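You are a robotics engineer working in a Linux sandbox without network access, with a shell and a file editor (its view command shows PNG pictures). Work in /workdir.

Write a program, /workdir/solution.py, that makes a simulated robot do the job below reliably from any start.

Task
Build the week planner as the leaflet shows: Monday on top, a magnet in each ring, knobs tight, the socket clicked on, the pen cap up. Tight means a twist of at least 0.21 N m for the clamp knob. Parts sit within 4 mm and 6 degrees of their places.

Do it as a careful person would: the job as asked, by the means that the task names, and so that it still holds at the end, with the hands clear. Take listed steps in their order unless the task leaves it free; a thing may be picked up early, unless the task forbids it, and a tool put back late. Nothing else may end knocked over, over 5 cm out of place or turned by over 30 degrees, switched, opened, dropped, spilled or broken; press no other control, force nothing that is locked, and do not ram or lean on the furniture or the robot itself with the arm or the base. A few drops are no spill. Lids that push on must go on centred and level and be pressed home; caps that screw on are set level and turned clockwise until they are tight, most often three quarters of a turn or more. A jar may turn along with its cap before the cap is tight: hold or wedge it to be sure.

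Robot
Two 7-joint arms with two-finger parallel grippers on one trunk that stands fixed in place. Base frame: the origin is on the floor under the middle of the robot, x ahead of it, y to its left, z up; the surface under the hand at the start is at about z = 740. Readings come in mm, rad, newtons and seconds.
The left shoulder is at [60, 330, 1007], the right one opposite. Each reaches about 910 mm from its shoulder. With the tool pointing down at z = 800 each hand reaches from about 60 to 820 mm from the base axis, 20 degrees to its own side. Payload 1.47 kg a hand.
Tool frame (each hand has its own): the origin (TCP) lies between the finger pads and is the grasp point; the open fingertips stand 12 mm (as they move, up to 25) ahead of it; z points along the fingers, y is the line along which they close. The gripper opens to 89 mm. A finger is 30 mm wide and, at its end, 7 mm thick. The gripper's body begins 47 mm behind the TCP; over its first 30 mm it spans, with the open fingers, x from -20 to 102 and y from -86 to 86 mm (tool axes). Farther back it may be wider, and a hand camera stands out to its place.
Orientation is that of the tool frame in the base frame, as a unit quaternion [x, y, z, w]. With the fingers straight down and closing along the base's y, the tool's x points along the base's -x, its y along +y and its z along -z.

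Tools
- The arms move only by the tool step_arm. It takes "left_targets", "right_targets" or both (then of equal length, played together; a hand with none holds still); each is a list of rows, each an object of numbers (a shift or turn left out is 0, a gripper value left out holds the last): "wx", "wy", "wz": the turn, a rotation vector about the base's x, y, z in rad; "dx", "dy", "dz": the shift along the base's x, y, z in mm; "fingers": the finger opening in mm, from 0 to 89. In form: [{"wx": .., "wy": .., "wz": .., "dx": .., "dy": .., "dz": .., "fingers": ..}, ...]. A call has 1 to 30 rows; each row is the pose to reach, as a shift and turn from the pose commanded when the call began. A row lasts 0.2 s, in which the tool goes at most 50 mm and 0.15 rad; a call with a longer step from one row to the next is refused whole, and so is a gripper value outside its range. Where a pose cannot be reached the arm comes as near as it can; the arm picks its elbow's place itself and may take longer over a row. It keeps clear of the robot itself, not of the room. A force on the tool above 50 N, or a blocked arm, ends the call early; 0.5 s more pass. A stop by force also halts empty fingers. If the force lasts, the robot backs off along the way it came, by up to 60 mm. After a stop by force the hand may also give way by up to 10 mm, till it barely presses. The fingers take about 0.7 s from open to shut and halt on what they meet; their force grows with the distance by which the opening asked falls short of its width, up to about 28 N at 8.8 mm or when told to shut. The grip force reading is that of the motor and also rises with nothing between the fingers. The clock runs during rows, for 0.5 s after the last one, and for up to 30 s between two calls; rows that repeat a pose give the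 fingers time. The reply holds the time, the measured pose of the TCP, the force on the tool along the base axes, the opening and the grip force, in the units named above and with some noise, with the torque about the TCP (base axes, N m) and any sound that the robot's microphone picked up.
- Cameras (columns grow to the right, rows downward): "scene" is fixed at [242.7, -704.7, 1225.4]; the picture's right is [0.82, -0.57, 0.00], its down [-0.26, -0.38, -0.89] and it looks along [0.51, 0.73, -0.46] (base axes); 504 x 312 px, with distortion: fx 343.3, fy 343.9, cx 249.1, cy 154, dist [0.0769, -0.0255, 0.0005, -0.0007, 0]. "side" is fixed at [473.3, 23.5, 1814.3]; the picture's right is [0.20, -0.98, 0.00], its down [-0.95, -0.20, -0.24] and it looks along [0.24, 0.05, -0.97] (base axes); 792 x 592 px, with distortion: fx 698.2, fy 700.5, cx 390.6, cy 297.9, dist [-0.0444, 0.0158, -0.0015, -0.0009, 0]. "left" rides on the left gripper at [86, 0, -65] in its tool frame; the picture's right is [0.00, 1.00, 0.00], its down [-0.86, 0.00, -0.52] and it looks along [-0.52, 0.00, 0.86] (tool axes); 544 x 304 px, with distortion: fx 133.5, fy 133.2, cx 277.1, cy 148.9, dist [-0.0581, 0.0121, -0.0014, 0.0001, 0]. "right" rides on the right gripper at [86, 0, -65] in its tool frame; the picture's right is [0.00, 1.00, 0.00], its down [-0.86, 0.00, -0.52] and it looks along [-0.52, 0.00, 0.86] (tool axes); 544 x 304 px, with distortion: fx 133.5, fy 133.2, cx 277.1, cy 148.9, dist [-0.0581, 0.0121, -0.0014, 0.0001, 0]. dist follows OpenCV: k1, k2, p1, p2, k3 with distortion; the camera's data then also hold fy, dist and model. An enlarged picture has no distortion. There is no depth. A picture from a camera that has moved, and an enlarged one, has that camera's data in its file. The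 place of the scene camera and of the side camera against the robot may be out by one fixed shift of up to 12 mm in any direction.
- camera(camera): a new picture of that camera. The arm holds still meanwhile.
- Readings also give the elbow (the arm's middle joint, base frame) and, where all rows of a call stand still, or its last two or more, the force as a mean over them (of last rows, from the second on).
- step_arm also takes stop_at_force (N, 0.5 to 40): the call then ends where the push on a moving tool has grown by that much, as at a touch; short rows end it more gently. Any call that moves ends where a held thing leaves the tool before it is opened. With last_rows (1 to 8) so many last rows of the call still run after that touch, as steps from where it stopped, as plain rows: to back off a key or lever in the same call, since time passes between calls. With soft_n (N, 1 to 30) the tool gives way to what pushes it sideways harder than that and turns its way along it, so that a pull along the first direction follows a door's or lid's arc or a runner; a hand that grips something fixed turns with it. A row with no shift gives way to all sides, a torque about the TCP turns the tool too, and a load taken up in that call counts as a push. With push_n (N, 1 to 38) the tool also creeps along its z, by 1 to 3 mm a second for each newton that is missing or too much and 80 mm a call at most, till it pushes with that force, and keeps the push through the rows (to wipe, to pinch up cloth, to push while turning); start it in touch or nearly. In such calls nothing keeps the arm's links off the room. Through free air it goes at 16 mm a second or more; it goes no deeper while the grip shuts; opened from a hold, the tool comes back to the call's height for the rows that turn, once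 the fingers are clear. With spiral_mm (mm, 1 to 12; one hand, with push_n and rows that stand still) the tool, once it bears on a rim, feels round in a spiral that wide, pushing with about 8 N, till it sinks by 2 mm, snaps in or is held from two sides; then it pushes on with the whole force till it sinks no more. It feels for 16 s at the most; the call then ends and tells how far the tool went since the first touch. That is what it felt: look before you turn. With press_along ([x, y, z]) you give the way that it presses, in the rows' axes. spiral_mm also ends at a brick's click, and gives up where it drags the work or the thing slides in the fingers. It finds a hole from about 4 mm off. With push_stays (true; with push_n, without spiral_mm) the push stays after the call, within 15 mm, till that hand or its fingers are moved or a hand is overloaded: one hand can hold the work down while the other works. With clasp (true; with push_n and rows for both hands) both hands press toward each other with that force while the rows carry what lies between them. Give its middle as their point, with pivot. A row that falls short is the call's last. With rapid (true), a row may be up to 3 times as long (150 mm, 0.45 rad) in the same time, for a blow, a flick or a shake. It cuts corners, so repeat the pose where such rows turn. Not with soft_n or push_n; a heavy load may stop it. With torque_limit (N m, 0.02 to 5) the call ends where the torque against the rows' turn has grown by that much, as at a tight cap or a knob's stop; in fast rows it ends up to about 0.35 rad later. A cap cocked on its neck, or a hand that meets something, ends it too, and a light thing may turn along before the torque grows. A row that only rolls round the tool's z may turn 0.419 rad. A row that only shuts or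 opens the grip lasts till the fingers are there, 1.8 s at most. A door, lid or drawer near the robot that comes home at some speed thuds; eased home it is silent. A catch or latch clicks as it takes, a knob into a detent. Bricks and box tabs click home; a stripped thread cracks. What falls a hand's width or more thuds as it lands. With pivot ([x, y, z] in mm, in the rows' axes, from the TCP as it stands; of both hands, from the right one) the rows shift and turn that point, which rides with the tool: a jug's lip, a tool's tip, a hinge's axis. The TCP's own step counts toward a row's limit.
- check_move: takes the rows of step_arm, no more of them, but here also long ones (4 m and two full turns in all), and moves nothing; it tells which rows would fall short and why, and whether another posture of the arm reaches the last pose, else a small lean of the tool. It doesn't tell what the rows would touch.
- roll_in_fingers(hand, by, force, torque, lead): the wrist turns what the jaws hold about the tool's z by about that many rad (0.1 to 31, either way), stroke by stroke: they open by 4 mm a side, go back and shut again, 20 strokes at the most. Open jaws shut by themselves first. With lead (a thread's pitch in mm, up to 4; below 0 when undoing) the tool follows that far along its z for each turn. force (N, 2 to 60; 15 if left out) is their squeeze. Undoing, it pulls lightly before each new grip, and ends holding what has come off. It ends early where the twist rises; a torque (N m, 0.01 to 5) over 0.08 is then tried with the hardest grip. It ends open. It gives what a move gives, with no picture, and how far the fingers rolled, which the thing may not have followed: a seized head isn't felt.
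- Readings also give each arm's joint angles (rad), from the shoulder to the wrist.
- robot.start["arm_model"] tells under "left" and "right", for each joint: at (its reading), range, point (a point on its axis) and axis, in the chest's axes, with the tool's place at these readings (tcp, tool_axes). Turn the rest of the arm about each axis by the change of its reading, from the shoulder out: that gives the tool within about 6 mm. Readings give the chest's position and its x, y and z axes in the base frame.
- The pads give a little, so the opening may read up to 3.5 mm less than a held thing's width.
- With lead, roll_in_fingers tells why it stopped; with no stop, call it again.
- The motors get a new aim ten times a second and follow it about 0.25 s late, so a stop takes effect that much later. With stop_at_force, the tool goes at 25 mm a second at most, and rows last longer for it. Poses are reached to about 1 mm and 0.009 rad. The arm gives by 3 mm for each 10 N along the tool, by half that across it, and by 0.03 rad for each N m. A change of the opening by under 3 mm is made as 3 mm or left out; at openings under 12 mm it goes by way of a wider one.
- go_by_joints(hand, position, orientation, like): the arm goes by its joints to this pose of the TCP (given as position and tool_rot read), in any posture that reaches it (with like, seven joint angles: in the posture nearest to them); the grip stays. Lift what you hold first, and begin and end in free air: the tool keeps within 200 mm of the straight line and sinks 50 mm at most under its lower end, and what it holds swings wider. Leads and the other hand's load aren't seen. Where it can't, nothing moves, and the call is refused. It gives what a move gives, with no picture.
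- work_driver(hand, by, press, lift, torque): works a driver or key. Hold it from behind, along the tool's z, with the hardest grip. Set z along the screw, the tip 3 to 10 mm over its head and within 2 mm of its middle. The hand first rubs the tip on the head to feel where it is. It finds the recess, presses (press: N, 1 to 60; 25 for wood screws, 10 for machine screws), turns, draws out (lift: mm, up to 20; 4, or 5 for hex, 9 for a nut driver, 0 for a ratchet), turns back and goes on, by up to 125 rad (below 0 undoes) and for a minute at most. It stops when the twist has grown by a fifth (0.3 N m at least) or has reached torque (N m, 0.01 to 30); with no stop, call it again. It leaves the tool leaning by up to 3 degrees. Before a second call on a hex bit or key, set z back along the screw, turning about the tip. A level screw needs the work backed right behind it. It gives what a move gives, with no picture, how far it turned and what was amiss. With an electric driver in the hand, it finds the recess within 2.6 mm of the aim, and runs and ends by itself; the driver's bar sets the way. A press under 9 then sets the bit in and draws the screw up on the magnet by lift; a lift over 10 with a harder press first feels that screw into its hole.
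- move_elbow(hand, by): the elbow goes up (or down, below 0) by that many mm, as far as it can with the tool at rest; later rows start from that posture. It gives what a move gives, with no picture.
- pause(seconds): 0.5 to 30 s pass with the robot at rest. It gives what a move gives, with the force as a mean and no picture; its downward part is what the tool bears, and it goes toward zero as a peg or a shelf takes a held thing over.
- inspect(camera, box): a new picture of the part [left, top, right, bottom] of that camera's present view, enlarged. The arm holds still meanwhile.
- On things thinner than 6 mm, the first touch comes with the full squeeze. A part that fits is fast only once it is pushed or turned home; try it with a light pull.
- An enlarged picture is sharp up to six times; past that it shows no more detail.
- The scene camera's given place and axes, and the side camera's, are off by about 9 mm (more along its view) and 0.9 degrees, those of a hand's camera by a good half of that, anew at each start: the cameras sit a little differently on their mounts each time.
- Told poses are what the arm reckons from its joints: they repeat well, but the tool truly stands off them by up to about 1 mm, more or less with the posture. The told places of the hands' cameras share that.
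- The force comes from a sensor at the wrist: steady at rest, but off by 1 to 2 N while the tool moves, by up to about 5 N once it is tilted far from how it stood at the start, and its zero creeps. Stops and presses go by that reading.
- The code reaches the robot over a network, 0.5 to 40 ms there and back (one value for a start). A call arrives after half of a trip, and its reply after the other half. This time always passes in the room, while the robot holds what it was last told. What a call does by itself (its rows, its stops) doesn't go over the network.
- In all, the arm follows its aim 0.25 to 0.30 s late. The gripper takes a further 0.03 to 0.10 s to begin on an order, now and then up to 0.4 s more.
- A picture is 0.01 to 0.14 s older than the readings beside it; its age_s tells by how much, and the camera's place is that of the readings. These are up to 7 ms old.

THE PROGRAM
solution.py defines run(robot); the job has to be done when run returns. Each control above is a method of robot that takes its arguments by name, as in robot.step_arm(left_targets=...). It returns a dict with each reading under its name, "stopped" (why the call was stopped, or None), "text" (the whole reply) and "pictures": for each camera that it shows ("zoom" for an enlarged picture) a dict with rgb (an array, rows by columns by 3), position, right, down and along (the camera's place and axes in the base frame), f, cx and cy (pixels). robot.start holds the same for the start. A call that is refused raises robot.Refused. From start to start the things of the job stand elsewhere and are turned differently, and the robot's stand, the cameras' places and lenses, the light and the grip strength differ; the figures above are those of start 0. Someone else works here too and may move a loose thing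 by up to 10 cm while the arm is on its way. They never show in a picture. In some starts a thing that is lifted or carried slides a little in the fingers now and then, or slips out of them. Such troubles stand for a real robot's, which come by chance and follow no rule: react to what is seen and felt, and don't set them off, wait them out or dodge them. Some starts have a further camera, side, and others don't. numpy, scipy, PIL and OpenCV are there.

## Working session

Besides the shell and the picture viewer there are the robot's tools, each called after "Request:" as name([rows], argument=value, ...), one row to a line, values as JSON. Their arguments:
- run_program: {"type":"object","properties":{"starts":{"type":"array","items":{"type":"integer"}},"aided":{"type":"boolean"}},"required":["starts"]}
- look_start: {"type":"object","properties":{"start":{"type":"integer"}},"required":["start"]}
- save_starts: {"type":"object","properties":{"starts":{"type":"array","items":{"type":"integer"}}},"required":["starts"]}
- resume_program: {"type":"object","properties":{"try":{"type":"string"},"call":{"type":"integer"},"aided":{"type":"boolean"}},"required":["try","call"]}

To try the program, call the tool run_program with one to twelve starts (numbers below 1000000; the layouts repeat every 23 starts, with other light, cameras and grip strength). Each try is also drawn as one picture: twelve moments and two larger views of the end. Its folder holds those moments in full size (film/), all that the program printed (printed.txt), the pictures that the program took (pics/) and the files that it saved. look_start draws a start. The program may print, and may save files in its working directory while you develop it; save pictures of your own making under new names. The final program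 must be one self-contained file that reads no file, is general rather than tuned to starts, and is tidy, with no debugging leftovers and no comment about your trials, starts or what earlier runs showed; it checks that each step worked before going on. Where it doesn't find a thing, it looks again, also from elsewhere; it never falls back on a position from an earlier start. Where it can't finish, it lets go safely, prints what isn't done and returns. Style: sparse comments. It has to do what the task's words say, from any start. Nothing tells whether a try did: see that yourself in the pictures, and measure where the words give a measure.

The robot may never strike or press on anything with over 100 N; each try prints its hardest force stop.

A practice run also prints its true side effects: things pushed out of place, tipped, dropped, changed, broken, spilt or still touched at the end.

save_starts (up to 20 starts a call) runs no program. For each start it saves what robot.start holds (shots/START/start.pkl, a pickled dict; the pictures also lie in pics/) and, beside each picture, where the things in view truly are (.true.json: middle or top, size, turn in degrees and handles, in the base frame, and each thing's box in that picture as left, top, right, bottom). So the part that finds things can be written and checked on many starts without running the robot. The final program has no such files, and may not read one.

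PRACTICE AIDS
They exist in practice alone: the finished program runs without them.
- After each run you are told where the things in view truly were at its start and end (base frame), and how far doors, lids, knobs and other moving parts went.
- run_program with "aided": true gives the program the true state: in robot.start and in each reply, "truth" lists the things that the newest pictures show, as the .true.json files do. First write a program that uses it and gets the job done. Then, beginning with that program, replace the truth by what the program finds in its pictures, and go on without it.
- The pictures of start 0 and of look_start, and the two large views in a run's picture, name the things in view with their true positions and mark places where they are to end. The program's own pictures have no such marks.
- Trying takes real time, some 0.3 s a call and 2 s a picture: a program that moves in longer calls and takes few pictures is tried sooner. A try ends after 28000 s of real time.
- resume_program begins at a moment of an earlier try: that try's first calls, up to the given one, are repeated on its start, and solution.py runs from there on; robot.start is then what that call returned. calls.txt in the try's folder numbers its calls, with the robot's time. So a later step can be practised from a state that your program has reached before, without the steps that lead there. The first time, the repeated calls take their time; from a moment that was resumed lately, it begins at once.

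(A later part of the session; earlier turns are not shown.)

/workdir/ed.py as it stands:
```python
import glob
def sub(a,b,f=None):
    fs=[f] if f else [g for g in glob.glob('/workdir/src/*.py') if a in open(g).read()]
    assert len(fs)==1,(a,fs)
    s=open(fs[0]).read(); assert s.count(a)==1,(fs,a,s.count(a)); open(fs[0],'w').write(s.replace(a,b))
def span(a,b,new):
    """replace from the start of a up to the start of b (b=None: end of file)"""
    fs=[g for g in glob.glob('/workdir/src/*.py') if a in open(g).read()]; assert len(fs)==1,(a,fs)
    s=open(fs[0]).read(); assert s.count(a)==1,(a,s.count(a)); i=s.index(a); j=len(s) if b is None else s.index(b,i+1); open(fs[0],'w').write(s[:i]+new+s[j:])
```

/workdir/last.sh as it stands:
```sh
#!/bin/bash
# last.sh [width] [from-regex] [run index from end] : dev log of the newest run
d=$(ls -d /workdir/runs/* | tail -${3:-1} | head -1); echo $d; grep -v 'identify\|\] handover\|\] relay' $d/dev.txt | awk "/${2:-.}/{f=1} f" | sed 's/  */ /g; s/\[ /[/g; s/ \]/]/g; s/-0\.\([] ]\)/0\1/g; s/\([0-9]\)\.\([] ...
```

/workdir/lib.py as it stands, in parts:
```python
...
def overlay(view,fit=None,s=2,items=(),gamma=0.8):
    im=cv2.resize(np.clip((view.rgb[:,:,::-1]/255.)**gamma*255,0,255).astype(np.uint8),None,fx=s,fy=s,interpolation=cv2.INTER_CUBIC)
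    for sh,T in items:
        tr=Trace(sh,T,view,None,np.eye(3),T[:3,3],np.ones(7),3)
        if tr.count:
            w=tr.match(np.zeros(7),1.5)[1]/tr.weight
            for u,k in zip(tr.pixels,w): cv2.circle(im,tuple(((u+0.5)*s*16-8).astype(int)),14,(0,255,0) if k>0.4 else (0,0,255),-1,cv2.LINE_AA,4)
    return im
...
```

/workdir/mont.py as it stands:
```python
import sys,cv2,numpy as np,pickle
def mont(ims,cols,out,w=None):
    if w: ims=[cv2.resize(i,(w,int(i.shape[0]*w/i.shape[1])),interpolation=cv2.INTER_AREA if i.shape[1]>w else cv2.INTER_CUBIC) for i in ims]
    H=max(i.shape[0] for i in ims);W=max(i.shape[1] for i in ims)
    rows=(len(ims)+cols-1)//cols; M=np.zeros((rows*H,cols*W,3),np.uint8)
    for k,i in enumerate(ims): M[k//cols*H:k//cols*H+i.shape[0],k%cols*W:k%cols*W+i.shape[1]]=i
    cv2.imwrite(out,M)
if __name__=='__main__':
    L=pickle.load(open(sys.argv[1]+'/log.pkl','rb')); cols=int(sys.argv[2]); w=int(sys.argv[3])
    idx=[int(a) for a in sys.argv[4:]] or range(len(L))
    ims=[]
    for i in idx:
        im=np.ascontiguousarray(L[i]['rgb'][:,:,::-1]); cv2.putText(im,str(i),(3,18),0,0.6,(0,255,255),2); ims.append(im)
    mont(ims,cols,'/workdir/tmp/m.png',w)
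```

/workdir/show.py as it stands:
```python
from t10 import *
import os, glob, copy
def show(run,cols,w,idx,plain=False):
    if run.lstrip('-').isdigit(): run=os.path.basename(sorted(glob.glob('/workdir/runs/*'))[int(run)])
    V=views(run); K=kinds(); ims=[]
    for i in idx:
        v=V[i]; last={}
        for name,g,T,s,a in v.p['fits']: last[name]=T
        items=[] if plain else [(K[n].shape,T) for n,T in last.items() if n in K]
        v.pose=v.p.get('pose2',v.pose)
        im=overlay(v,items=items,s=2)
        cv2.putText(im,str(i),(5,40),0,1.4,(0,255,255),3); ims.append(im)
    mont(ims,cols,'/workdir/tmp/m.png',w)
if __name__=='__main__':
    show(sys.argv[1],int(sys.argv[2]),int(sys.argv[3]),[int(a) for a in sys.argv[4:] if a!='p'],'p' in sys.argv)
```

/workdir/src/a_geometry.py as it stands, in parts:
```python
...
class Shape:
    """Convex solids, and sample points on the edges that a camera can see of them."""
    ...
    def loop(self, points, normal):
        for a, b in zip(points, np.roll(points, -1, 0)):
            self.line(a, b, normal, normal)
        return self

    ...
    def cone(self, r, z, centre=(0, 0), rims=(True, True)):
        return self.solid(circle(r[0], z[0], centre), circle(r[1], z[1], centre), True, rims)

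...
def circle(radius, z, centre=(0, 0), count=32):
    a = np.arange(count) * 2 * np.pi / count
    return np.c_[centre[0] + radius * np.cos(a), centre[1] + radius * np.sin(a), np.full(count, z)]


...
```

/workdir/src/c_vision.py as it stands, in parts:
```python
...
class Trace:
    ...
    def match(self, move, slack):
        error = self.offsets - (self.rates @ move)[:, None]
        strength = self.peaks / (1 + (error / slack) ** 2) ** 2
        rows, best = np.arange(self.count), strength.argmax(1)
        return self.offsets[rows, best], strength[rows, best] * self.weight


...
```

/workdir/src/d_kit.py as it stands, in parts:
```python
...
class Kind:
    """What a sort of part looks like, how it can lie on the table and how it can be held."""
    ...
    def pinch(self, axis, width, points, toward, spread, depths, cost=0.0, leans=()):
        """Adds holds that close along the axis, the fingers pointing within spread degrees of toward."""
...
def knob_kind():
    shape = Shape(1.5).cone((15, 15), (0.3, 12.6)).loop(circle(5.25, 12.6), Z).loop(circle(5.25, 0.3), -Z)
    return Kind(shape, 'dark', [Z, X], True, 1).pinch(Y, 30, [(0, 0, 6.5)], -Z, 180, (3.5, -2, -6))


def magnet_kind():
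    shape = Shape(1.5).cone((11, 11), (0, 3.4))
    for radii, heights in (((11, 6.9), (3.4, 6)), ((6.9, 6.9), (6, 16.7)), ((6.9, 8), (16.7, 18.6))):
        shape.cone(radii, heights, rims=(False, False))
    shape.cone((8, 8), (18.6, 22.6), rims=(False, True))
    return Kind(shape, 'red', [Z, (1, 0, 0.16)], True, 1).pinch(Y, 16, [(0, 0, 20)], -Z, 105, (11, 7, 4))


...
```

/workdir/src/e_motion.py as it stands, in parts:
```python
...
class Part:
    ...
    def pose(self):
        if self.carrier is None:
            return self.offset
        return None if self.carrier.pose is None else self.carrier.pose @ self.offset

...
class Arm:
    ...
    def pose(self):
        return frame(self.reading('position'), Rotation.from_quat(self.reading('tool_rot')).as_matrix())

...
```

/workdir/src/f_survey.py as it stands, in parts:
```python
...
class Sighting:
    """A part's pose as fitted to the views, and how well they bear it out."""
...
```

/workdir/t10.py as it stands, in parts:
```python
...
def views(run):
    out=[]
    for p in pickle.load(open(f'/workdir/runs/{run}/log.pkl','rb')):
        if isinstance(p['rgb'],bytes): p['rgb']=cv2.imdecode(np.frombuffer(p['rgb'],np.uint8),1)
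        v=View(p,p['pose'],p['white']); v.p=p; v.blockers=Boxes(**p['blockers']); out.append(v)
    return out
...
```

```bash
cd /workdir && for k in 1 2; do ./last.sh 230 'STEP 10' $k | grep -v ' site ' | head -24; ./last.sh 150 . $k | grep 'TROUBLE\|~' | head -12; done
```

```text
/workdir/runs/041_start8
[569] STEP 10 the right knob t 648 real 484
[569] TAKE knob right c4.7 h[0 0 27] o50 [651 -326 767] z[0 0 -1] x[0.9 0.5 0] -> [652 -90 981] z[0 -0.01 -1] x[0.3 -1 0]
[577] see knob [89] q 0.53 s 0.53 n 93 mm 0.30 d [-1.08 -0.33 0.75] [0 0.01 -0.4]
[581] see knob [90] q 0.42 s 0.42 n 76 mm 0.30 d [-1.66 -0.96 0.39] [0.05 -0.08 0]
[583] see knob [91] q 0.36 s 0.36 n 74 mm 0.30 d [0.02 -0.01 0.04] [0.02 -0.02 0]
[583] see knob [91] q 0.44 s 0.44 n 74 mm 0.30 d [0.35 0.17 0.32] [0.87 -1.55 -0.01]
[583] held 29.4 
[588] see knob [92] q 0.33 s 0.33 n 74 mm 0.30 d [0.08 -0.04 -0.12] [-0.08 -0.04 0]
[588] see knob [92] q 0.38 s 0.38 n 74 mm 0.30 d [0.37 -1.38 1.21] [-2.45 -0.64 0.02]
[594] see knob [93] q 0.50 s 0.50 n 26 mm 0.30 d [-0.68 2.61 0.32] [1.24 0.34 -0.01]
[594] lined True base true[-0.4 0.9 0] y-90 t0
[604] lower end [-0.6 0.3 13.2 0 0.1 0] F [-0.3 0.1 3.4 0 0 0] steps 9 maxlat 0.5 maxT 0.07 Fz 13:2 13:3
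[609] ~ roll_in_fingers fingers rolled: 8.5 | strokes: 4
[611] ~ roll_in_fingers heard: thud | fingers rolled: 5.236 | strokes: 3 | stopped: the grip shut on nothing
[613] ~ roll_in_fingers fingers rolled: 3.351 | strokes: 4 | stopped: it turns too hard, or the strokes slip, at about 0.13 N m
[615] ~ roll_in_fingers fingers rolled: 2.827 | strokes: 4 | stopped: it turns too hard, or the strokes slip, at about 0.11 N m
[617] ~ roll_in_fingers fingers rolled: 8.5 | strokes: 4
[619] ~ roll_in_fingers fingers rolled: 8.5 | strokes: 4
[621] ~ roll_in_fingers fingers rolled: 8.5 | strokes: 4
[623] ~ roll_in_fingers fingers rolled: 2.286 | strokes: 4 | stopped: it turns too hard, or the strokes slip, at about 0.11 N m
[625] ~ roll_in_fingers fingers rolled: 8.5 | strokes: 4
[626] TROUBLE the knob does not get tight
[644] found 94 99 0.4 
[225] ~ step_arm stopped in row 3 (left hand): the held thing left the tool; the commanded pose is now the measured one
[225] TROUBLE the Friday strip has slipped out
[609] ~ roll_in_fingers fingers rolled: 8.5 | strokes: 4
[611] ~ roll_in_fingers heard: thud | fingers rolled: 5.236 | strokes: 3 | stopped: the grip shut on nothing
[613] ~ roll_in_fingers fingers rolled: 3.351 | strokes: 4 | stopped: it turns too hard, or the strokes slip, at about 0.13 N m
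[615] ~ roll_in_fingers fingers rolled: 2.827 | strokes: 4 | stopped: it turns too hard, or the strokes slip, at about 0.11 N m
[617] ~ roll_in_fingers fingers rolled: 8.5 | strokes: 4
[619] ~ roll_in_fingers fingers rolled: 8.5 | strokes: 4
[621] ~ roll_in_fingers fingers rolled: 8.5 | strokes: 4
[623] ~ roll_in_fingers fingers rolled: 2.286 | strokes: 4 | stopped: it turns too hard, or the strokes slip, at about 0.11 N m
[625] ~ roll_in_fingers fingers rolled: 8.5 | strokes: 4
[626] TROUBLE the knob does not get tight
/workdir/runs/041_start3
[612] STEP 10 the right knob t 690 real 525
[612] TAKE knob right c5.1 h[0 0 27] o50 [541 -341 767] z[0 0 -1] x[0.9 0.5 0] -> [645 -68 980] z[0 0 -1] x[0 -1 0]
[621] see knob [97] q 0.48 s 0.48 n 92 mm 0.30 d [-0.03 -1.03 0.56] [0.02 0.01 -0.81]
[625] see knob [98] q 0.43 s 0.43 n 73 mm 0.30 d [-0.64 -0.43 -0.17] [0.08 -0.13 0]
[627] see knob [99] q 0.31 s 0.31 n 72 mm 0.30 d [0.02 -0.04 0.05] [-0.01 -0.02 0]
[627] see knob [99] q 0.45 s 0.45 n 74 mm 0.30 d [-0.12 -0.04 -0.12] [0.8 -1.39 0]
[627] held 29.2 
[632] see knob [100] q 0.11 s 0.11 n 70 mm 0.30 d [0.01 0.83 0.71] [0.08 0 0]
[632] see knob [100] q 0.34 s 0.34 n 68 mm 0.30 d [-0.02 -0.39 3.64] [1.2 0.01 0]
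[638] see knob [101] q 0.13 s 0.53 n 20 mm 0.30 d [-0.02 -2.55 0.4] [-0.39 0 0]
[638] see knob [101] q 0.09 s 0.38 n 8 mm 0.30 d [0 -0.96 1.26] [0.24 0 0]
[638] see knob [101] q 0.34 s 0.34 n 22 mm 0.30 d [0.02 1.62 0.38] [-0.88 0 0]
[638] see knob [101] q 0.18 s 0.74 n 5 mm 0.30 d [0 -1.54 2.12] [-0.14 0 0]
[638] see knob [101] q 0.32 s 0.32 n 19 mm 0.30 d [-0.02 -1.29 0.33] [-0.88 0.01 0.01]
[638] see knob [101] q 0.14 s 0.57 n 4 mm 0.30 d [0.01 -0.92 2.71] [-0.08 0 0]
[638] see knob [101] q 0.24 s 0.24 n 21 mm 0.30 d [-0.01 -3.2 -1] [-0.65 0 0.01]
[638] lined True base true[0.1 0.5 0] y-90 t0
[651] lower end [-0.4 -0.3 10.3 0 0.2 0] F [-0.2 -0.3 3.6 0 0 0] steps 12 maxlat 0.4 maxT 0.05 Fz 10:2 10:4
[657] ~ roll_in_fingers heard: thud | fingers rolled: 0.698 | strokes: 1 | stopped: the grip shut on nothing
[659] ~ roll_in_fingers fingers rolled: 8.5 | strokes: 4
[661] ~ roll_in_fingers fingers rolled: 8.5 | strokes: 4
[663] ~ roll_in_fingers fingers rolled: 8.5 | strokes: 5
[665] ~ roll_in_fingers fingers rolled: 8.5 | strokes: 4
[657] ~ roll_in_fingers heard: thud | fingers rolled: 0.698 | strokes: 1 | stopped: the grip shut on nothing
[659] ~ roll_in_fingers fingers rolled: 8.5 | strokes: 4
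[661] ~ roll_in_fingers fingers rolled: 8.5 | strokes: 4
[663] ~ roll_in_fingers fingers rolled: 8.5 | strokes: 5
[665] ~ roll_in_fingers fingers rolled: 8.5 | strokes: 4
[667] ~ roll_in_fingers fingers rolled: 8.5 | strokes: 4
[669] ~ roll_in_fingers fingers rolled: 2.059 | strokes: 4 | stopped: it turns too hard, or the strokes slip, at about 0.12 N m
[671] ~ roll_in_fingers fingers rolled: 3.491 | strokes: 4 | stopped: it turns too hard, or the strokes slip, at about 0.11 N m
[673] ~ roll_in_fingers fingers rolled: 8.5 | strokes: 4
[674] TROUBLE the knob does not get tight
[693] TROUBLE there is no way to bring the knob to its place
[709] TROUBLE there is no way to bring the knob to its place
```

```bash
cd /workdir && for r in 028_start0 029_start1 034_start12; do echo $r; sed -n '/STEP 10/,/STEP 12/p' runs/$r/dev.txt | grep -B1 'lined\|lower end\|roll_in' | grep -v '^--' | sed 's/  */ /g' | cut -c1-170; done; diff <(sed -n '/def screw_knob/,/def nearest/p' runs/034_start12/solution.py) <(sed -n '/def screw_knob/,/def nearest/p' solution.py);  diff <(sed -n '/    def lower/,/def clear_round/p' runs/034_start12/solution.py) <(sed -n '/    def lower/,/def clear_round/p' solution.py); grep -B3 'lined' runs/041_start8/dev.txt | tail -4;  grep -B9 'lined' runs/041_start3/dev.txt | grep site | tail -1
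```

```text
028_start0
[620] see knob [99] q 0.21 n 27 mm 0.30 d [ 0.45 -1.78 -3.07] [-0.77 -0.21 0. ]
[620] lined True base true[ 0.9 -0.9 0.4] y-90 t0
[647] lower end [-0.9 0.3 6.5 0.1 -0.1 -0. ] F [-0.2 -0.3 4.3 -0. -0. 0. ] steps 27 maxlat 0.8 maxT 0.20 Fz 7:3 7:4 7:3 7:4 7:3 7:4 6:3 6:4 6:3 6:4
[652] ~ roll_in_fingers fingers rolled: 16.755 | strokes: 6
[652] [ 0.14 -1.01 31.79 -166.13 68.27 0.26] [-0.2 0. -0.3 -0.01 -0.03 -0.03] 44.1 [ 0.56 0.58 -0.24 1.21 0.13 1.36 2.68]
[653] ~ roll_in_fingers fingers rolled: 15.708 | strokes: 6
[653] [ 0.95 -0.41 28.69 -166.28 67.9 0.26] [ 0. 0. -0.1 -0.01 -0.01 -0.03] 44.5 [ 0.59 0.58 -0.28 1.22 0.15 1.35 2.66]
[654] ~ roll_in_fingers fingers rolled: 5.096 | strokes: 4 | stopped: the twist at the wrist rose to the torque asked for
[703] see knob [110] q 0.21 n 29 mm 0.30 d [ 0.82 -3.04 -5.47] [-0.95 -0.26 -0. ]
[703] lined True base true[ 0.9 -0.9 0.4] y-90 t0
[718] lower end [-0.1 -0.1 5.3 -0. 0. 0.1] F [-0.3 0.3 3.6 -0. 0. 0. ] steps 15 maxlat 0.3 maxT 0.04 Fz 5:2 5:4
[724] ~ roll_in_fingers fingers rolled: 17.453 | strokes: 7
[724] [ 3.85 2.19 34.31 132.15 -121.47 -0.68] [ 0.6 -0.4 0.1 0.05 0.08 -0.01] 44.5 [ 0. 0.52 0.41 1.33 -0.22 1.35 -2.63]
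[725] ~ roll_in_fingers fingers rolled: 15.882 | strokes: 6
[725] [ 4.85 0.89 33.01 120.69 -132.85 -0.69] [ 0.6 -0.4 -0.2 0.07 0.07 -0.02] 44.5 [-0.07 0.53 0.52 1.33 -0.27 1.35 -2.78]
[726] ~ roll_in_fingers fingers rolled: 4.032 | strokes: 4 | stopped: the twist at the wrist rose to the torque asked for
029_start1
[646] see knob [106] q 0.47 n 23 mm 0.30 d [ 1.34 -5.14 -1.47] [-2.95 -0.75 0. ]
[646] lined True base true[ 0.1 0.6 -0.3] y-90 t0
[660] lower end [-0.2 -0.1 7.2 0.1 0.3 -0.1] F [ 0. 0.3 3.7 -0.1 0.1 -0. ] steps 14 maxlat 0.5 maxT 0.14 Fz 7:4
[666] ~ roll_in_fingers fingers rolled: 8.5 | strokes: 4
[666] [-2.64 -0.8 33.37] [ 0.2 -0.2 0.7 0.06 0. 0.01] 45.1 [ 0.34 0.65 0.09 1.07 -0.12 1.44 0.82]
[668] ~ roll_in_fingers fingers rolled: 8.5 | strokes: 5
[668] [-0.74 -0.09 29.97] [ 0. -0.3 0.2 0.05 -0.03 0.01] 44.9 [ 0.24 0.64 0.2 1.11 -0.12 1.4 -0.11]
[670] ~ roll_in_fingers fingers rolled: 8.5 | strokes: 4
[670] [-1.04 -1. 30.07] [ 0. 0. 0.4 0.01 -0.04 0.01] 44.9 [ 0.48 0.63 -0.18 1.12 0.11 1.39 2. ]
[672] ~ roll_in_fingers fingers rolled: 8.5 | strokes: 4
[672] [-0.54 -0.89 29.17] [ 0. -0.3 0.4 0.05 -0.02 0.01] 44.9 [ 0.39 0.6 -0.04 1.17 0.03 1.35 1.11]
[674] ~ roll_in_fingers fingers rolled: 3.526 | strokes: 4 | stopped: the twist at the wrist rose to the torque asked for
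[726] see knob [117] q 0.46 n 27 mm 0.30 d [-0.09 0.31 -0.62] [-0.15 -0.05 0. ]
[726] lined True base true[ 0.1 0.6 -0.3] y-90 t0
[744] lower end [ 1. -0.1 8. -0.1 0.5 -0.2] F [-0.3 -0.4 7. -0.1 0.1 -0. ] steps 18 maxlat 1.1 maxT 0.26 Fz 8:6 8:3 8:7 8:3 8:7
[750] ~ roll_in_fingers fingers rolled: 8.5 | strokes: 5
[750] [ 0.96 -0.9 34.03] [-0.3 -0.6 -0.1 0.08 -0.04 0. ] 44.4 [ 0.2 0.58 0.18 1.19 -0.11 1.39 -0.02]
[752] ~ roll_in_fingers fingers rolled: 8.5 | strokes: 4
[752] [-0.85 -0.11 28.53] [ 0.3 -0.4 -0.3 0.03 0.06 -0.01] 44.4 [-0.01 0.61 0.49 1.22 -0.28 1.38 -2.15]
[754] ~ roll_in_fingers fingers rolled: 8.5 | strokes: 4
[754] [ 0.15 0.89 28.73] [ 0.2 -0.4 -0.5 0.03 0.05 -0.01] 44.4 [ 0.11 0.61 0.31 1.17 -0.18 1.41 -1.28]
[756] ~ roll_in_fingers fingers rolled: 8.5 | strokes: 5
[756] [ 0.05 0.59 28.43] [ 0.6 -0.3 -0.6 0.03 0.1 -0.01] 44.4 [ 0.2 0.58 0.15 1.2 -0.07 1.37 -0.41]
[758] ~ roll_in_fingers fingers rolled: 3.77 | strokes: 4 | stopped: the twist at the wrist rose to the torque asked for
034_start12
[646] see knob [99] q 0.54 n 24 mm 0.30 d [ 0.01 -0.69 -1.75] [-0.42 -0.02 -0. ]
[646] lined True base true[-0.6 -0.3 0.7] y-90 t0
[666] lower end [-0.3 -1.1 7.7 0.1 0. 0.1] F [-0.3 0.1 5.9 -0.1 0.1 0. ] steps 20 maxlat 1.5 maxT 0.24 Fz 12:1 8:6 8:2 8:7 8:2 8:6 8:1 8:6
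[671] ~ roll_in_fingers fingers rolled: 8.5 | strokes: 4
[673] ~ roll_in_fingers fingers rolled: 8.5 | strokes: 5
[675] ~ roll_in_fingers fingers rolled: 8.5 | strokes: 4
[677] ~ roll_in_fingers fingers rolled: 8.5 | strokes: 4
[679] ~ roll_in_fingers fingers rolled: 3.665 | strokes: 3 | stopped: the twist at the wrist rose to the torque asked for
[729] see knob [110] q 0.57 n 23 mm 0.30 d [ 0.26 -0.81 -1.38] [1.61 0.41 0. ]
[729] lined True base true[-0.6 -0.3 0.7] y-90 t0
[745] lower end [-0.2 -0.4 8.2 0.2 -0. 0.1] F [-0.4 0.3 4.1 -0. 0. -0. ] steps 16 maxlat 0.9 maxT 0.11 Fz 8:-2 8:-3 8:4 8:4
[750] ~ roll_in_fingers fingers rolled: 8.5 | strokes: 5
[752] ~ roll_in_fingers fingers rolled: 8.5 | strokes: 4
[754] ~ roll_in_fingers fingers rolled: 8.5 | strokes: 4
[756] ~ roll_in_fingers fingers rolled: 8.5 | strokes: 5
[758] ~ roll_in_fingers fingers rolled: 3.787 | strokes: 4 | stopped: the twist at the wrist rose to the torque asked for
4a5
>         rest, height, nudges = arm.weigh(), depth + 3, 0
6,7d6
<         arm.shift(0 * up)
<         rest, height, nudges = arm.wrench, depth + 3, 0
[588]   see knob [92] q 0.38 s 0.38 n 74 mm 0.30 d [ 0.37 -1.38  1.21] [-2.45 -0.64  0.02]
[594]   site 93 q 0.66 n 315 d [-1.55 -0.85 -0.07] [ 0.25  0.03 -0.11] eye [ 486.  -91. 1015.]
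[594]   see knob [93] q 0.50 s 0.50 n 26 mm 0.30 d [-0.68  2.61  0.32] [ 1.24  0.34 -0.01]
[594]   lined True  base true[-0.4  0.9 -0. ] y-90 t0
[638]   site 101 q 0.70 n 265 d [0.43 0.68 0.5 ] [-0.02 -0.18  0.38] eye [ 488.  -10. 1014.]
```

```bash
cd /workdir && python3 show.py 041_start8 3 420 89 90 91 92 93 && cp tmp/m.png tmp/a.png && python3 show.py 041_start3 3 420 97 98 99 100 101 && python3 -c "
import cv2,numpy as np
cv2.imwrite('/workdir/tmp/m.png',np.vstack([cv2.imread('/workdir/tmp/a.png'),cv2.imread('/workdir/tmp/m.png')]))"
```

```text
(no output)
```

View /workdir/tmp/m.png

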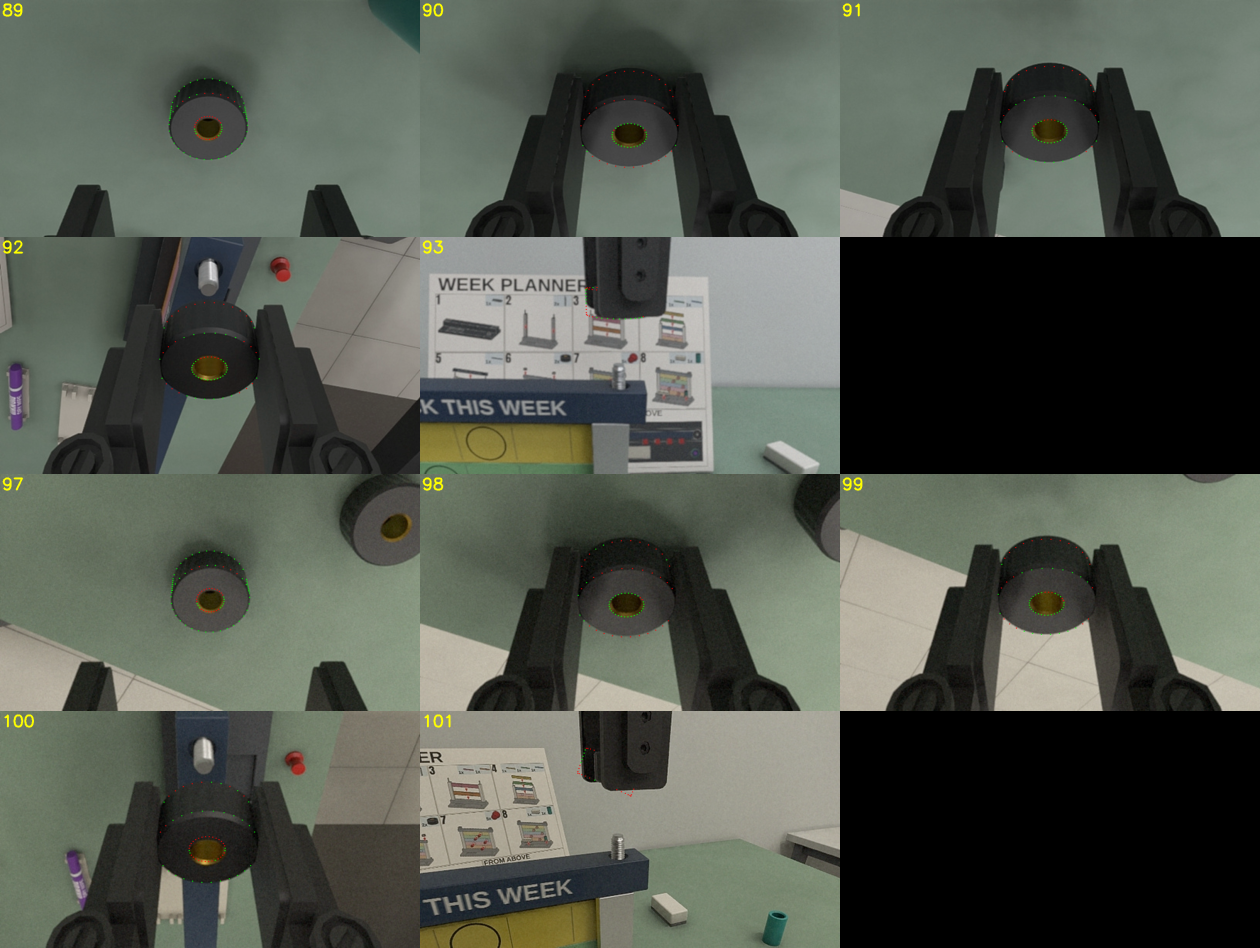

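```bash
cd /workdir && cat t10.py | head -40; sed -n 1,40p lib.py; python3 - <<'E'
from t10 import *
V=views('041_start8'); W=views('041_start3')
ims=[]
for v in (V[91],V[92],W[99],W[100]):
    im=v.rgb[40:230,170:370].astype(np.float32); im=(255*(im/255)**0.55).astype(np.uint8)
    ims.append(cv2.resize(im,None,fx=3,fy=3,interpolation=cv2.INTER_CUBIC))
cv2.imwrite('tmp/m.png',np.vstack([np.hstack(ims[:2]),np.hstack(ims[2:])])[...,::-1])
E
```

```text
from lib import *
def views(run):
    out=[]
    for p in pickle.load(open(f'/workdir/runs/{run}/log.pkl','rb')):
        if isinstance(p['rgb'],bytes): p['rgb']=cv2.imdecode(np.frombuffer(p['rgb'],np.uint8),1)
        v=View(p,p['pose'],p['white']); v.p=p; v.blockers=Boxes(**p['blockers']); out.append(v)
    return out
def kinds(): return dict(base=base_kind(),post=post_kind(),rail=rail_kind(),knob=knob_kind(),magnet=magnet_kind(),eraser=eraser_kind(),socket=socket_kind(),pen=pen_kind(),**{c:strip_kind(c) for c in DAYS.values()})
def calib(V):
    mount=V[0].p['mount']; shots=[(finger_outline(v.p['w']),v) for v in V]
    for sigma in ((4, 4, 7, 0.6, 0.6, 0.6), (1, 1, 1.5, 0.4, 0.4, 0.4)):
        for _,v in shots: v.pose=mount; v.blockers=Boxes.join([])
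        fit=Fit(shots,np.eye(4),sigma,axes=mount[:3,:3],pivot=mount[:3,3]); mount=inverse(fit.pose)@mount
    for v in V: v.pose=mount
    return mount,fit
if __name__=='__main__':
    L=views('011_start4'); ims=[]
    for i in (0,4,7,10):
        m,f=calib(L[i:i+3]); print(f.score,xyz(inverse(L[0 if i==0 else 4].p['mount'])@m)); ims+=[overlay(v,items=[(finger_outline(v.p['w']),np.eye(4))],s=1,gamma=0.6) for v in L[i:i+3]]
    mont(ims,3,'tmp/m.png',480)
import glob,pickle,sys,time
exec(''.join(open(f).read() for f in sorted(glob.glob('/workdir/src/*.py'))))
from mont import mont
np.set_printoptions(suppress=True,linewidth=200,precision=2)
def overlay(view,fit=None,s=2,items=(),gamma=0.8):
    im=cv2.resize(np.clip((view.rgb[:,:,::-1]/255.)**gamma*255,0,255).astype(np.uint8),None,fx=s,fy=s,interpolation=cv2.INTER_CUBIC)
    for sh,T in items:
        tr=Trace(sh,T,view,None,np.eye(3),T[:3,3],np.ones(7),3)
        if tr.count:
            w=tr.match(np.zeros(7),1.5)[1]/tr.weight
            for u,k in zip(tr.pixels,w): cv2.circle(im,tuple(((u+0.5)*s*16-8).astype(int)),14,(0,255,0) if k>0.4 else (0,0,255),-1,cv2.LINE_AA,4)
    return im
def se3(x): return frame(x[:3],turn(np.radians(x[3:6])))
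def xyz(T): return np.r_[T[:3,3],np.degrees(turn_vector(T[:3,:3]))]
```

View /workdir/tmp/m.png

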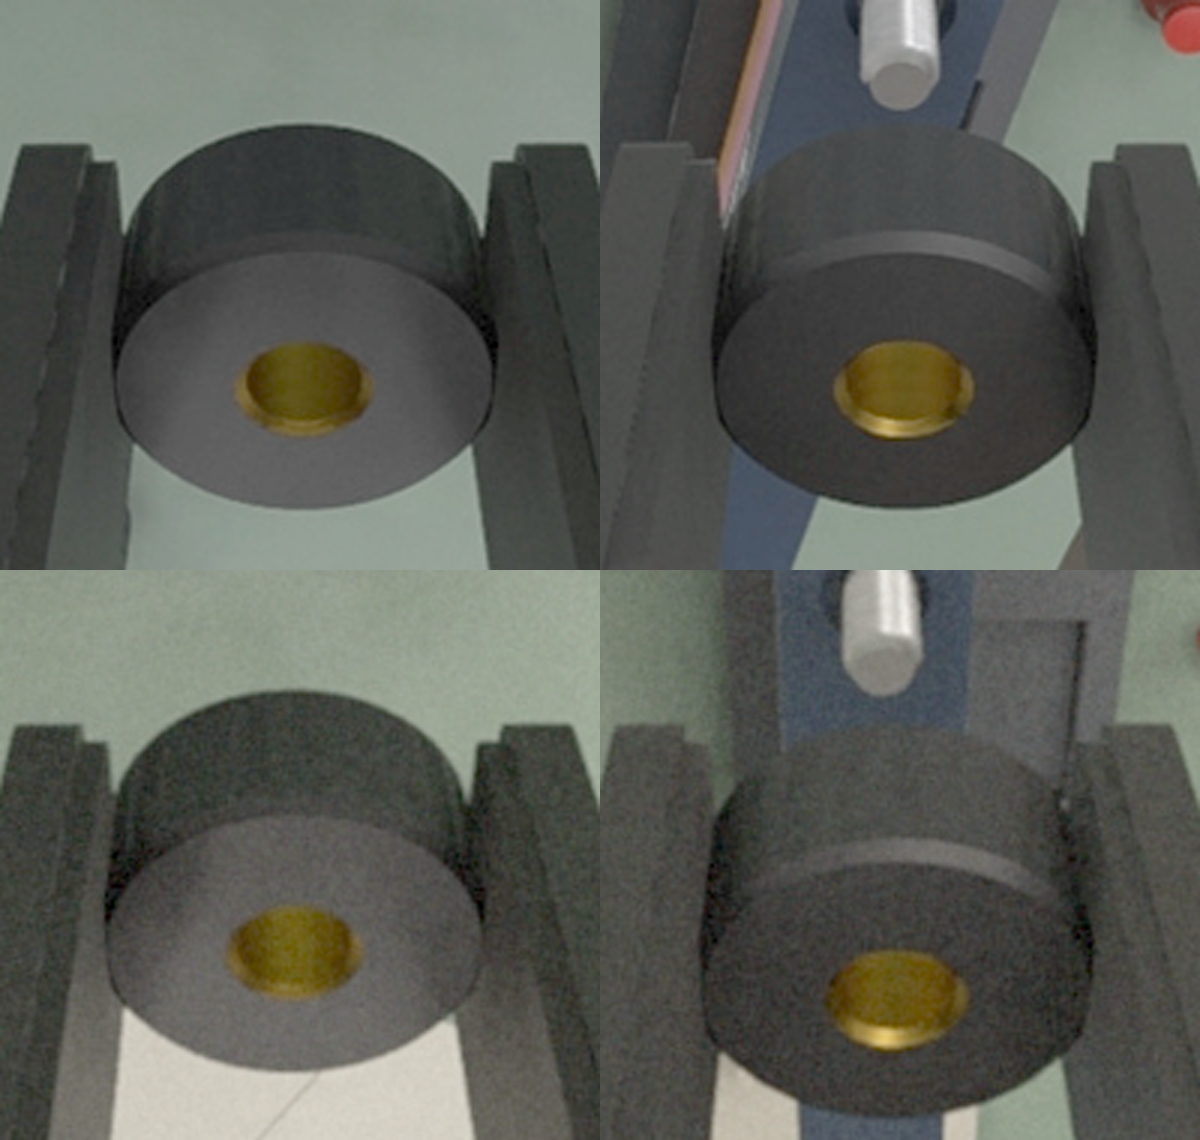

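```bash
cd /workdir && cat > t21.py <<'E'
from t10 import *
C=[]
for r in ('041_start8','041_start3'):
    for v in views(r):
        f=[f for f in v.p['fits'] if f[0]=='knob']
        if f and v.p['w']<80: v.shade=0.4; C.append((v,f[-1][2]))
print(len(C))
def kk(r=15,c=1,h=13,b=5.25,z0=0):
    shape=Shape(1.5).cone((r-c,r),(z0,z0+c),rims=(True,False)).cone((r,r),(z0+c,h-c),rims=(False,False)).cone((r,r-c),(h-c,h),rims=(False,True)).loop(circle(b,h),Z).loop(circle(b,z0),-Z)
    return Kind(shape,'dark',[Z,X],True,1)
def score(**k):
    K=kk(**k); S=[Sighting(K,T,[v],(1,1,1,0.5,0.5,0.01)) for v,T in C]
    return np.array([s.quality for s in S]), np.array([s.pose[2,3]-T[2,3] for s,(v,T) in zip(S,C)])
for k in [{},dict(r=14.7),dict(r=15.3),dict(c=0.7),dict(c=1.3),dict(h=12),dict(h=12.5),dict(h=14),dict(b=5.0),dict(b=5.5)]:
    q,z=score(**k); print(k,q.mean().round(3),q,z.round(1))
E
python3 t21.py
```

```text
8
{} 0.44 [0.58 0.45 0.42 0.38 0.52 0.41 0.38 0.39] [0.7 0.7 0.8 0.4 0.7 0.4 0.8 0.5]
{'r': 14.7} 0.372 [0.52 0.34 0.38 0.28 0.47 0.3  0.34 0.35] [ 1.   0.3  0.7  0.4  0.9 -0.1  0.4  0.8]
{'r': 15.3} 0.485 [0.58 0.51 0.48 0.45 0.54 0.47 0.46 0.39] [-0.6  0.2  0.3  0.5 -0.4  0.   0.6  0.3]
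{'c': 0.7} 0.469 [0.58 0.49 0.47 0.41 0.54 0.45 0.43 0.37] [-0.5  0.3  0.3  0.4 -0.2  0.1  0.6  0.3]
{'c': 1.3} 0.343 [0.47 0.33 0.34 0.27 0.44 0.35 0.2  0.34] [0.3 0.2 0.6 0.3 0.2 0.1 0.2 0.8]
{'h': 12} 0.406 [0.54 0.41 0.36 0.3  0.51 0.4  0.35 0.37] [1.2 1.3 1.1 0.9 1.1 1.1 1.2 1.3]
{'h': 12.5} 0.42 [0.55 0.43 0.37 0.34 0.52 0.41 0.36 0.38] [0.9 1.  0.8 0.8 0.9 0.8 0.8 0.8]
{'h': 14} 0.495 [0.63 0.53 0.5  0.39 0.57 0.51 0.42 0.41] [ 0.   0.3 -0.3 -0.8  0.1 -0.  -0.3  0.1]
{'b': 5.0} 0.453 [0.58 0.48 0.45 0.37 0.54 0.44 0.41 0.34] [1.1 1.3 1.2 0.7 1.1 1.  1.1 0.7]
{'b': 5.5} 0.388 [0.54 0.32 0.36 0.32 0.49 0.35 0.37 0.34] [0.7 0.3 1.  0.2 0.6 0.2 0.8 0.2]
```

```bash
cd /workdir && sed -i '/^for k in/,$d' t21.py && cat >> t21.py <<'E'
if __name__=='__main__':
    best=dict(r=15.1,c=0.8,h=14,b=5.1); bs=score(**best)[0].mean()
    for it in range(3):
        for k,d in dict(r=0.15,c=0.15,h=0.4,b=0.12).items():
            for s in (1,-1):
                t=dict(best); t[k]+=s*d; q=score(**t)[0].mean()
                if q>bs: best,bs=t,q; break
    print(best,bs,score(**best))
    K=kk(**best)
    mont([overlay(v,items=[(K.shape,Sighting(K,T,[v],(1,1,1,0.5,0.5,0.01)).pose)],s=3,gamma=0.55)[100:750,480:1150] for v,T in C[:4]+C[6:]],3,'tmp/m.png',420)
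E
python3 t21.py
```

```text
8
{'r': 14.95, 'c': 0.8, 'h': 14, 'b': 5.1} 0.5186164425228499 (array([0.64, 0.56, 0.56, 0.41, 0.59, 0.52, 0.47, 0.39]), array([-0.33,  0.07, -0.02, -0.29,  0.07, -0.08,  0.11, -0.18]))
```

View /workdir/tmp/m.png

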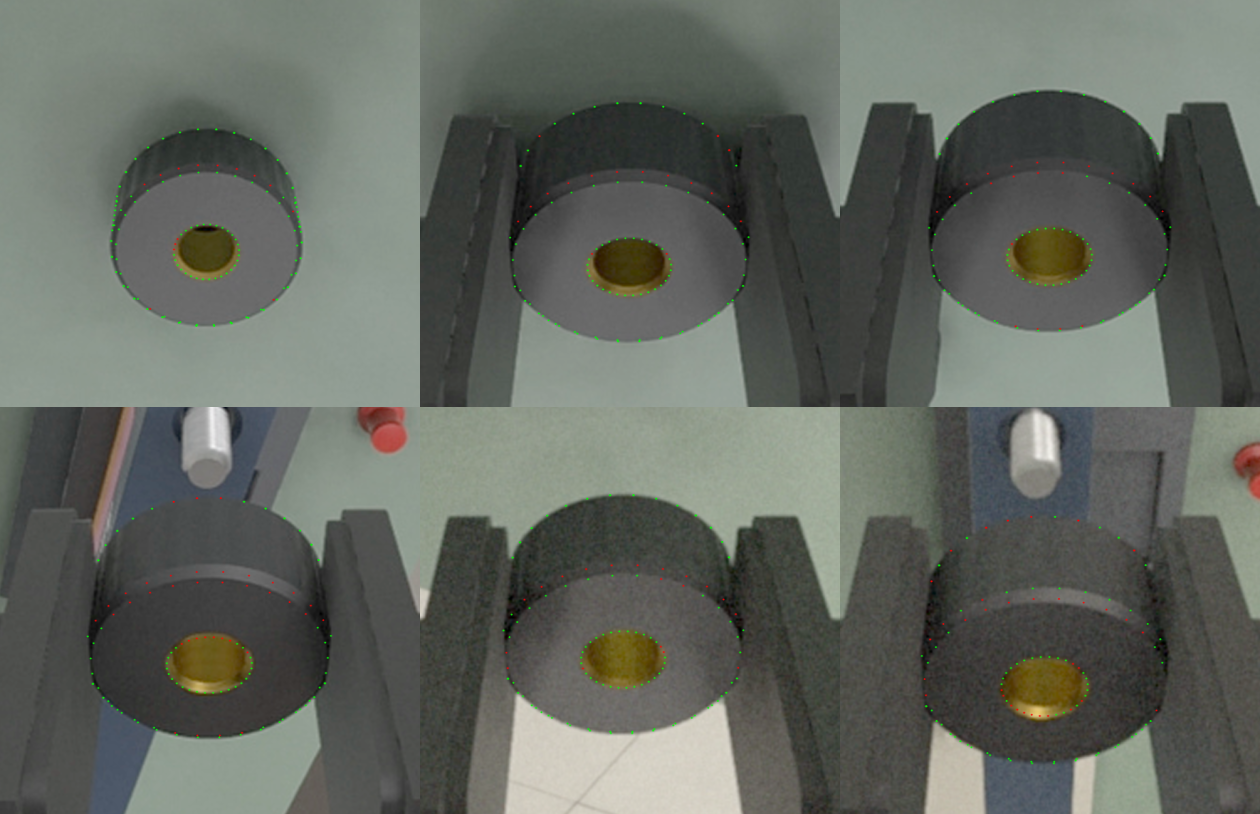

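```bash
cd /workdir && cat > slides.py <<'E'
import re,glob,sys,numpy as np
for f in sorted(glob.glob('runs/*/dev.txt')):
    if f<'runs/'+sys.argv[1]: continue
    L=[]
    for l in open(f):
        m=re.match(r'\[(\d+)\]\s+see (\w+) \[(\d+)\] q ([\d.]+).* n (\d+) .* d \[(.*?)\] \[(.*?)\]',l)
        L.append(m and (int(m[3]),m[2],float(m[4]),np.array(m[6].split(),float),np.array(m[7].split(),float)) or (None,l))
    for p,a,b in zip(L,L[1:],L[2:]):
        if a[0] is not None and a[0]==b[0] and p[0]!=a[0] and 'site' not in str(p[1]) and (np.linalg.norm(b[3])>2.2 or np.linalg.norm(b[4])>4 or b[2]>a[2]+0.1):
            print(f[5:16],a[0],a[1],a[2],b[2],b[3].round(1),b[4].round(1))
E
python3 slides.py 028
```

```text
028_start0/ 41 post 0.62 0.67 [ 1.1  0.1 -2.6] [0.3 0.1 0. ]
028_start0/ 52 orange 0.72 0.76 [-0.1  0.  -2.4] [ 1.4  0.  -0.1]
028_start0/ 64 blue 0.69 0.7 [-0.1  0.1 -2.4] [ 1.4  0.2 -0.1]
028_start0/ 97 knob 0.33 0.47 [-0.  -0.  -0.1] [-0.  -2.1 -0. ]
028_start0/ 98 knob 0.27 0.41 [ 0.2 -0.7  2.6] [ 1.2  0.3 -0. ]
028_start0/ 108 knob 0.34 0.49 [-0.7 -1.2 -1.3] [ 1.3 -0.8  0. ]
028_start0/ 109 knob 0.39 0.39 [ 0.5 -1.9  1.5] [-1.3 -0.4 -0. ]
028_start0/ 179 magnet 0.31 0.36 [2.2 0.  0.6] [ 0.  -0.1  0. ]
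028_start0/ 180 magnet 0.28 0.37 [ 2.9  0.5 -0.9] [ 0.2 -6.4 -3.8]
028_start0/ 224 eraser 0.25 0.26 [-0.2 -0.2  2.4] [-0.2 -0.5  0.1]
028_start0/ 226 eraser 0.23 0.27 [ 0.1 -2.9  6. ] [ 3.7 -0.1 -0. ]
028_start0/ 236 eraser 0.34 0.45 [-0.2 -1.1  0.7] [-0.3  0.1 -0. ]
028_start0/ 248 eraser 0.1 0.34 [-1.2 -0.3  3.4] [-0.2  0.4  0. ]
029_start1/ 35 blue 0.53 0.56 [-0.2  6.8  0.6] [-0.1  0.1 -0. ]
029_start1/ 43 blue 0.55 0.56 [-0.2  7.1  0.6] [-0.   0.1 -0. ]
029_start1/ 45 blue 0.46 0.72 [ 1.3 -2.8 -6.8] [-5.1  0.1 -1.2]
029_start1/ 47 blue 0.86 0.87 [-0.   9.3  0.7] [0. 0. 0.]
029_start1/ 76 yellow 0.76 0.77 [-0.1  0.2 -2.4] [ 1.3  0.  -0. ]
029_start1/ 77 yellow 0.7 0.78 [ 0.   0.8 -2.5] [ 2.5 -0.   0. ]
029_start1/ 104 knob 0.3 0.45 [-2.  -1.1 -1.2] [ 1.  -1.6 -0. ]
029_start1/ 110 knob 0.31 0.45 [-0.6 -0.9 -0.7] [ 1.3 -0.2 -0. ]
029_start1/ 111 knob 0.29 0.42 [-0.   0.4  0.3] [ 1.2 -1.8  0. ]
029_start1/ 172 eraser 0.63 0.8 [-0.5  0.1 -0.7] [ 0.9  3.  -0. ]
029_start1/ 173 eraser 0.75 0.75 [ 1.2 -0.  -2. ] [-0.   1.4 -0. ]
029_start1/ 177 eraser 0.24 0.39 [-0.1 -2.3 -0.7] [1.7 0.  0. ]
029_start1/ 178 eraser 0.36 0.33 [ 2.4 -0.2 -1.5] [-0.1  0.6  0.1]
031_start4/ 52 orange 0.75 0.65 [ 0.  -3.4 -0.2] [-0. -0. -0.]
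034_start12 41 post 0.78 0.91 [ 2.7 -0.4  1. ] [ 0.   0.4 -0. ]
034_start12 42 post 0.75 0.88 [ 1.3  0.6 -2.7] [0.6 0.1 0.4]
034_start12 57 orange 0.69 0.71 [ 0.   0.1 -2.3] [ 1.3 -0.   0. ]
034_start12 74 blue 0.83 0.84 [-0.  -0.4  2.2] [-1.  -0.  -0.1]
034_start12 97 knob 0.25 0.36 [-1.2  0.1 -1.1] [ 0.  -0.6  0. ]
034_start12 108 knob 0.32 0.47 [-0.3 -0.4 -0.6] [ 2.2 -1.2 -0. ]
034_start3/ 41 post 0.76 0.73 [-3.4 -0.2  0.5] [-0.   0.4 -0. ]
034_start3/ 42 post 0.83 0.85 [ 1.1  0.5 -2.2] [0.5 0.1 0.3]
034_start3/ 45 post 0.77 0.8 [-0.2 -2.5  0.2] [ 0.8 -0.2  0.4]
034_start3/ 49 post 0.82 0.83 [-9.6  0.2 -0.3] [ 0. -0.  0.]
034_start3/ 52 post 0.51 0.71 [2.3 0.1 2.5] [ 0.1 -2.6 -0. ]
034_start3/ 57 orange 0.69 0.69 [-0.2  0.2 -2.5] [ 1.3  0.  -0.1]
034_start3/ 63 pink 0.72 0.74 [-0.2 -0.1 -2.9] [ 1.6  0.3 -0.1]
036_start12 100 eraser 0.27 0.39 [ 0.   0.4 -0.6] [0.7 1.4 0.2]
036_start12 101 eraser 0.37 0.48 [-0.2  0.3 -1. ] [0.  1.4 0.2]
036_start12 106 eraser 0.28 0.42 [ 1.5 -0.  -0.1] [ 0.   1.1 -0. ]
036_start12 182 eraser 0.29 0.44 [ 1.4 -0.2  0.2] [-0.1  1.8  0. ]
039_start12 64 socket 0.31 0.4 [-2.9  0.8  1.9] [-0.1 -0.5  0. ]
039_start12 65 socket 0.31 0.4 [-2.8 -0.1  1.7] [-0.   0.3 -0. ]
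039_start12 70 pen 0.44 0.48 [-0.4 -1.1  1.9] [-1.1 -0.  -0.5]
041_start3/ 42 post 0.82 0.85 [ 1.2  0.3 -2.3] [0.5 0.1 0.2]
041_start3/ 49 post 0.82 0.82 [-9.6  0.2 -0.3] [ 0. -0. -0.]
041_start3/ 57 orange 0.64 0.68 [-0.1  0.1 -2.4] [ 1.1  0.  -0.1]
041_start3/ 63 pink 0.7 0.74 [-0.3  0.  -2.6] [ 1.6  0.3 -0.1]
041_start3/ 72 blue 0.78 0.78 [ 0.9 -1.8 -1.5] [ 0.6  0.8 -0.7]
041_start3/ 81 green 0.61 0.64 [-0.3  0.2 -3.2] [ 1.8 -0.1 -0.1]
041_start3/ 99 knob 0.31 0.45 [-0.1 -0.  -0.1] [ 0.8 -1.4  0. ]
041_start3/ 100 knob 0.11 0.34 [-0.  -0.4  3.6] [ 1.2  0.  -0. ]
041_start8/ 32 post 0.84 0.88 [ 0.8  2.2 -1.4] [0.9 0.  0.4]
041_start8/ 35 post 0.65 0.68 [-0.  -2.3 -0.5] [ 1.5 -0.3  0.7]
041_start8/ 86 rail 0.44 0.56 [-0.3 -1.6 -4.1] [-2.7  0.1  0.1]
```

```bash
cd /workdir && python3 - <<'E'
from ed import *
span("    shape = Shape(1.5).cone((15, 15), (0.3, 12.6))","def magnet_kind",'''    shape = Shape(1.5).cone((14.2, 15), (0, 0.8), rims=(True, False)).cone((15, 15), (0.8, 13.2), rims=(False, False))
    shape.cone((15, 14.2), (13.2, 14), rims=(False, True)).loop(circle(5.1, 14), Z).loop(circle(5.1, 0), -Z)
    return Kind(shape, 'dark', [Z, X], True, 1).pinch(Y, 30, [(0, 0, 7)], -Z, 180, (4, -2, -6))


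''')
E
python3 show.py 039_start12 3 430 51 53 57 59 60 61 62 63 65 66 67 73
```

```text
(no output)
```

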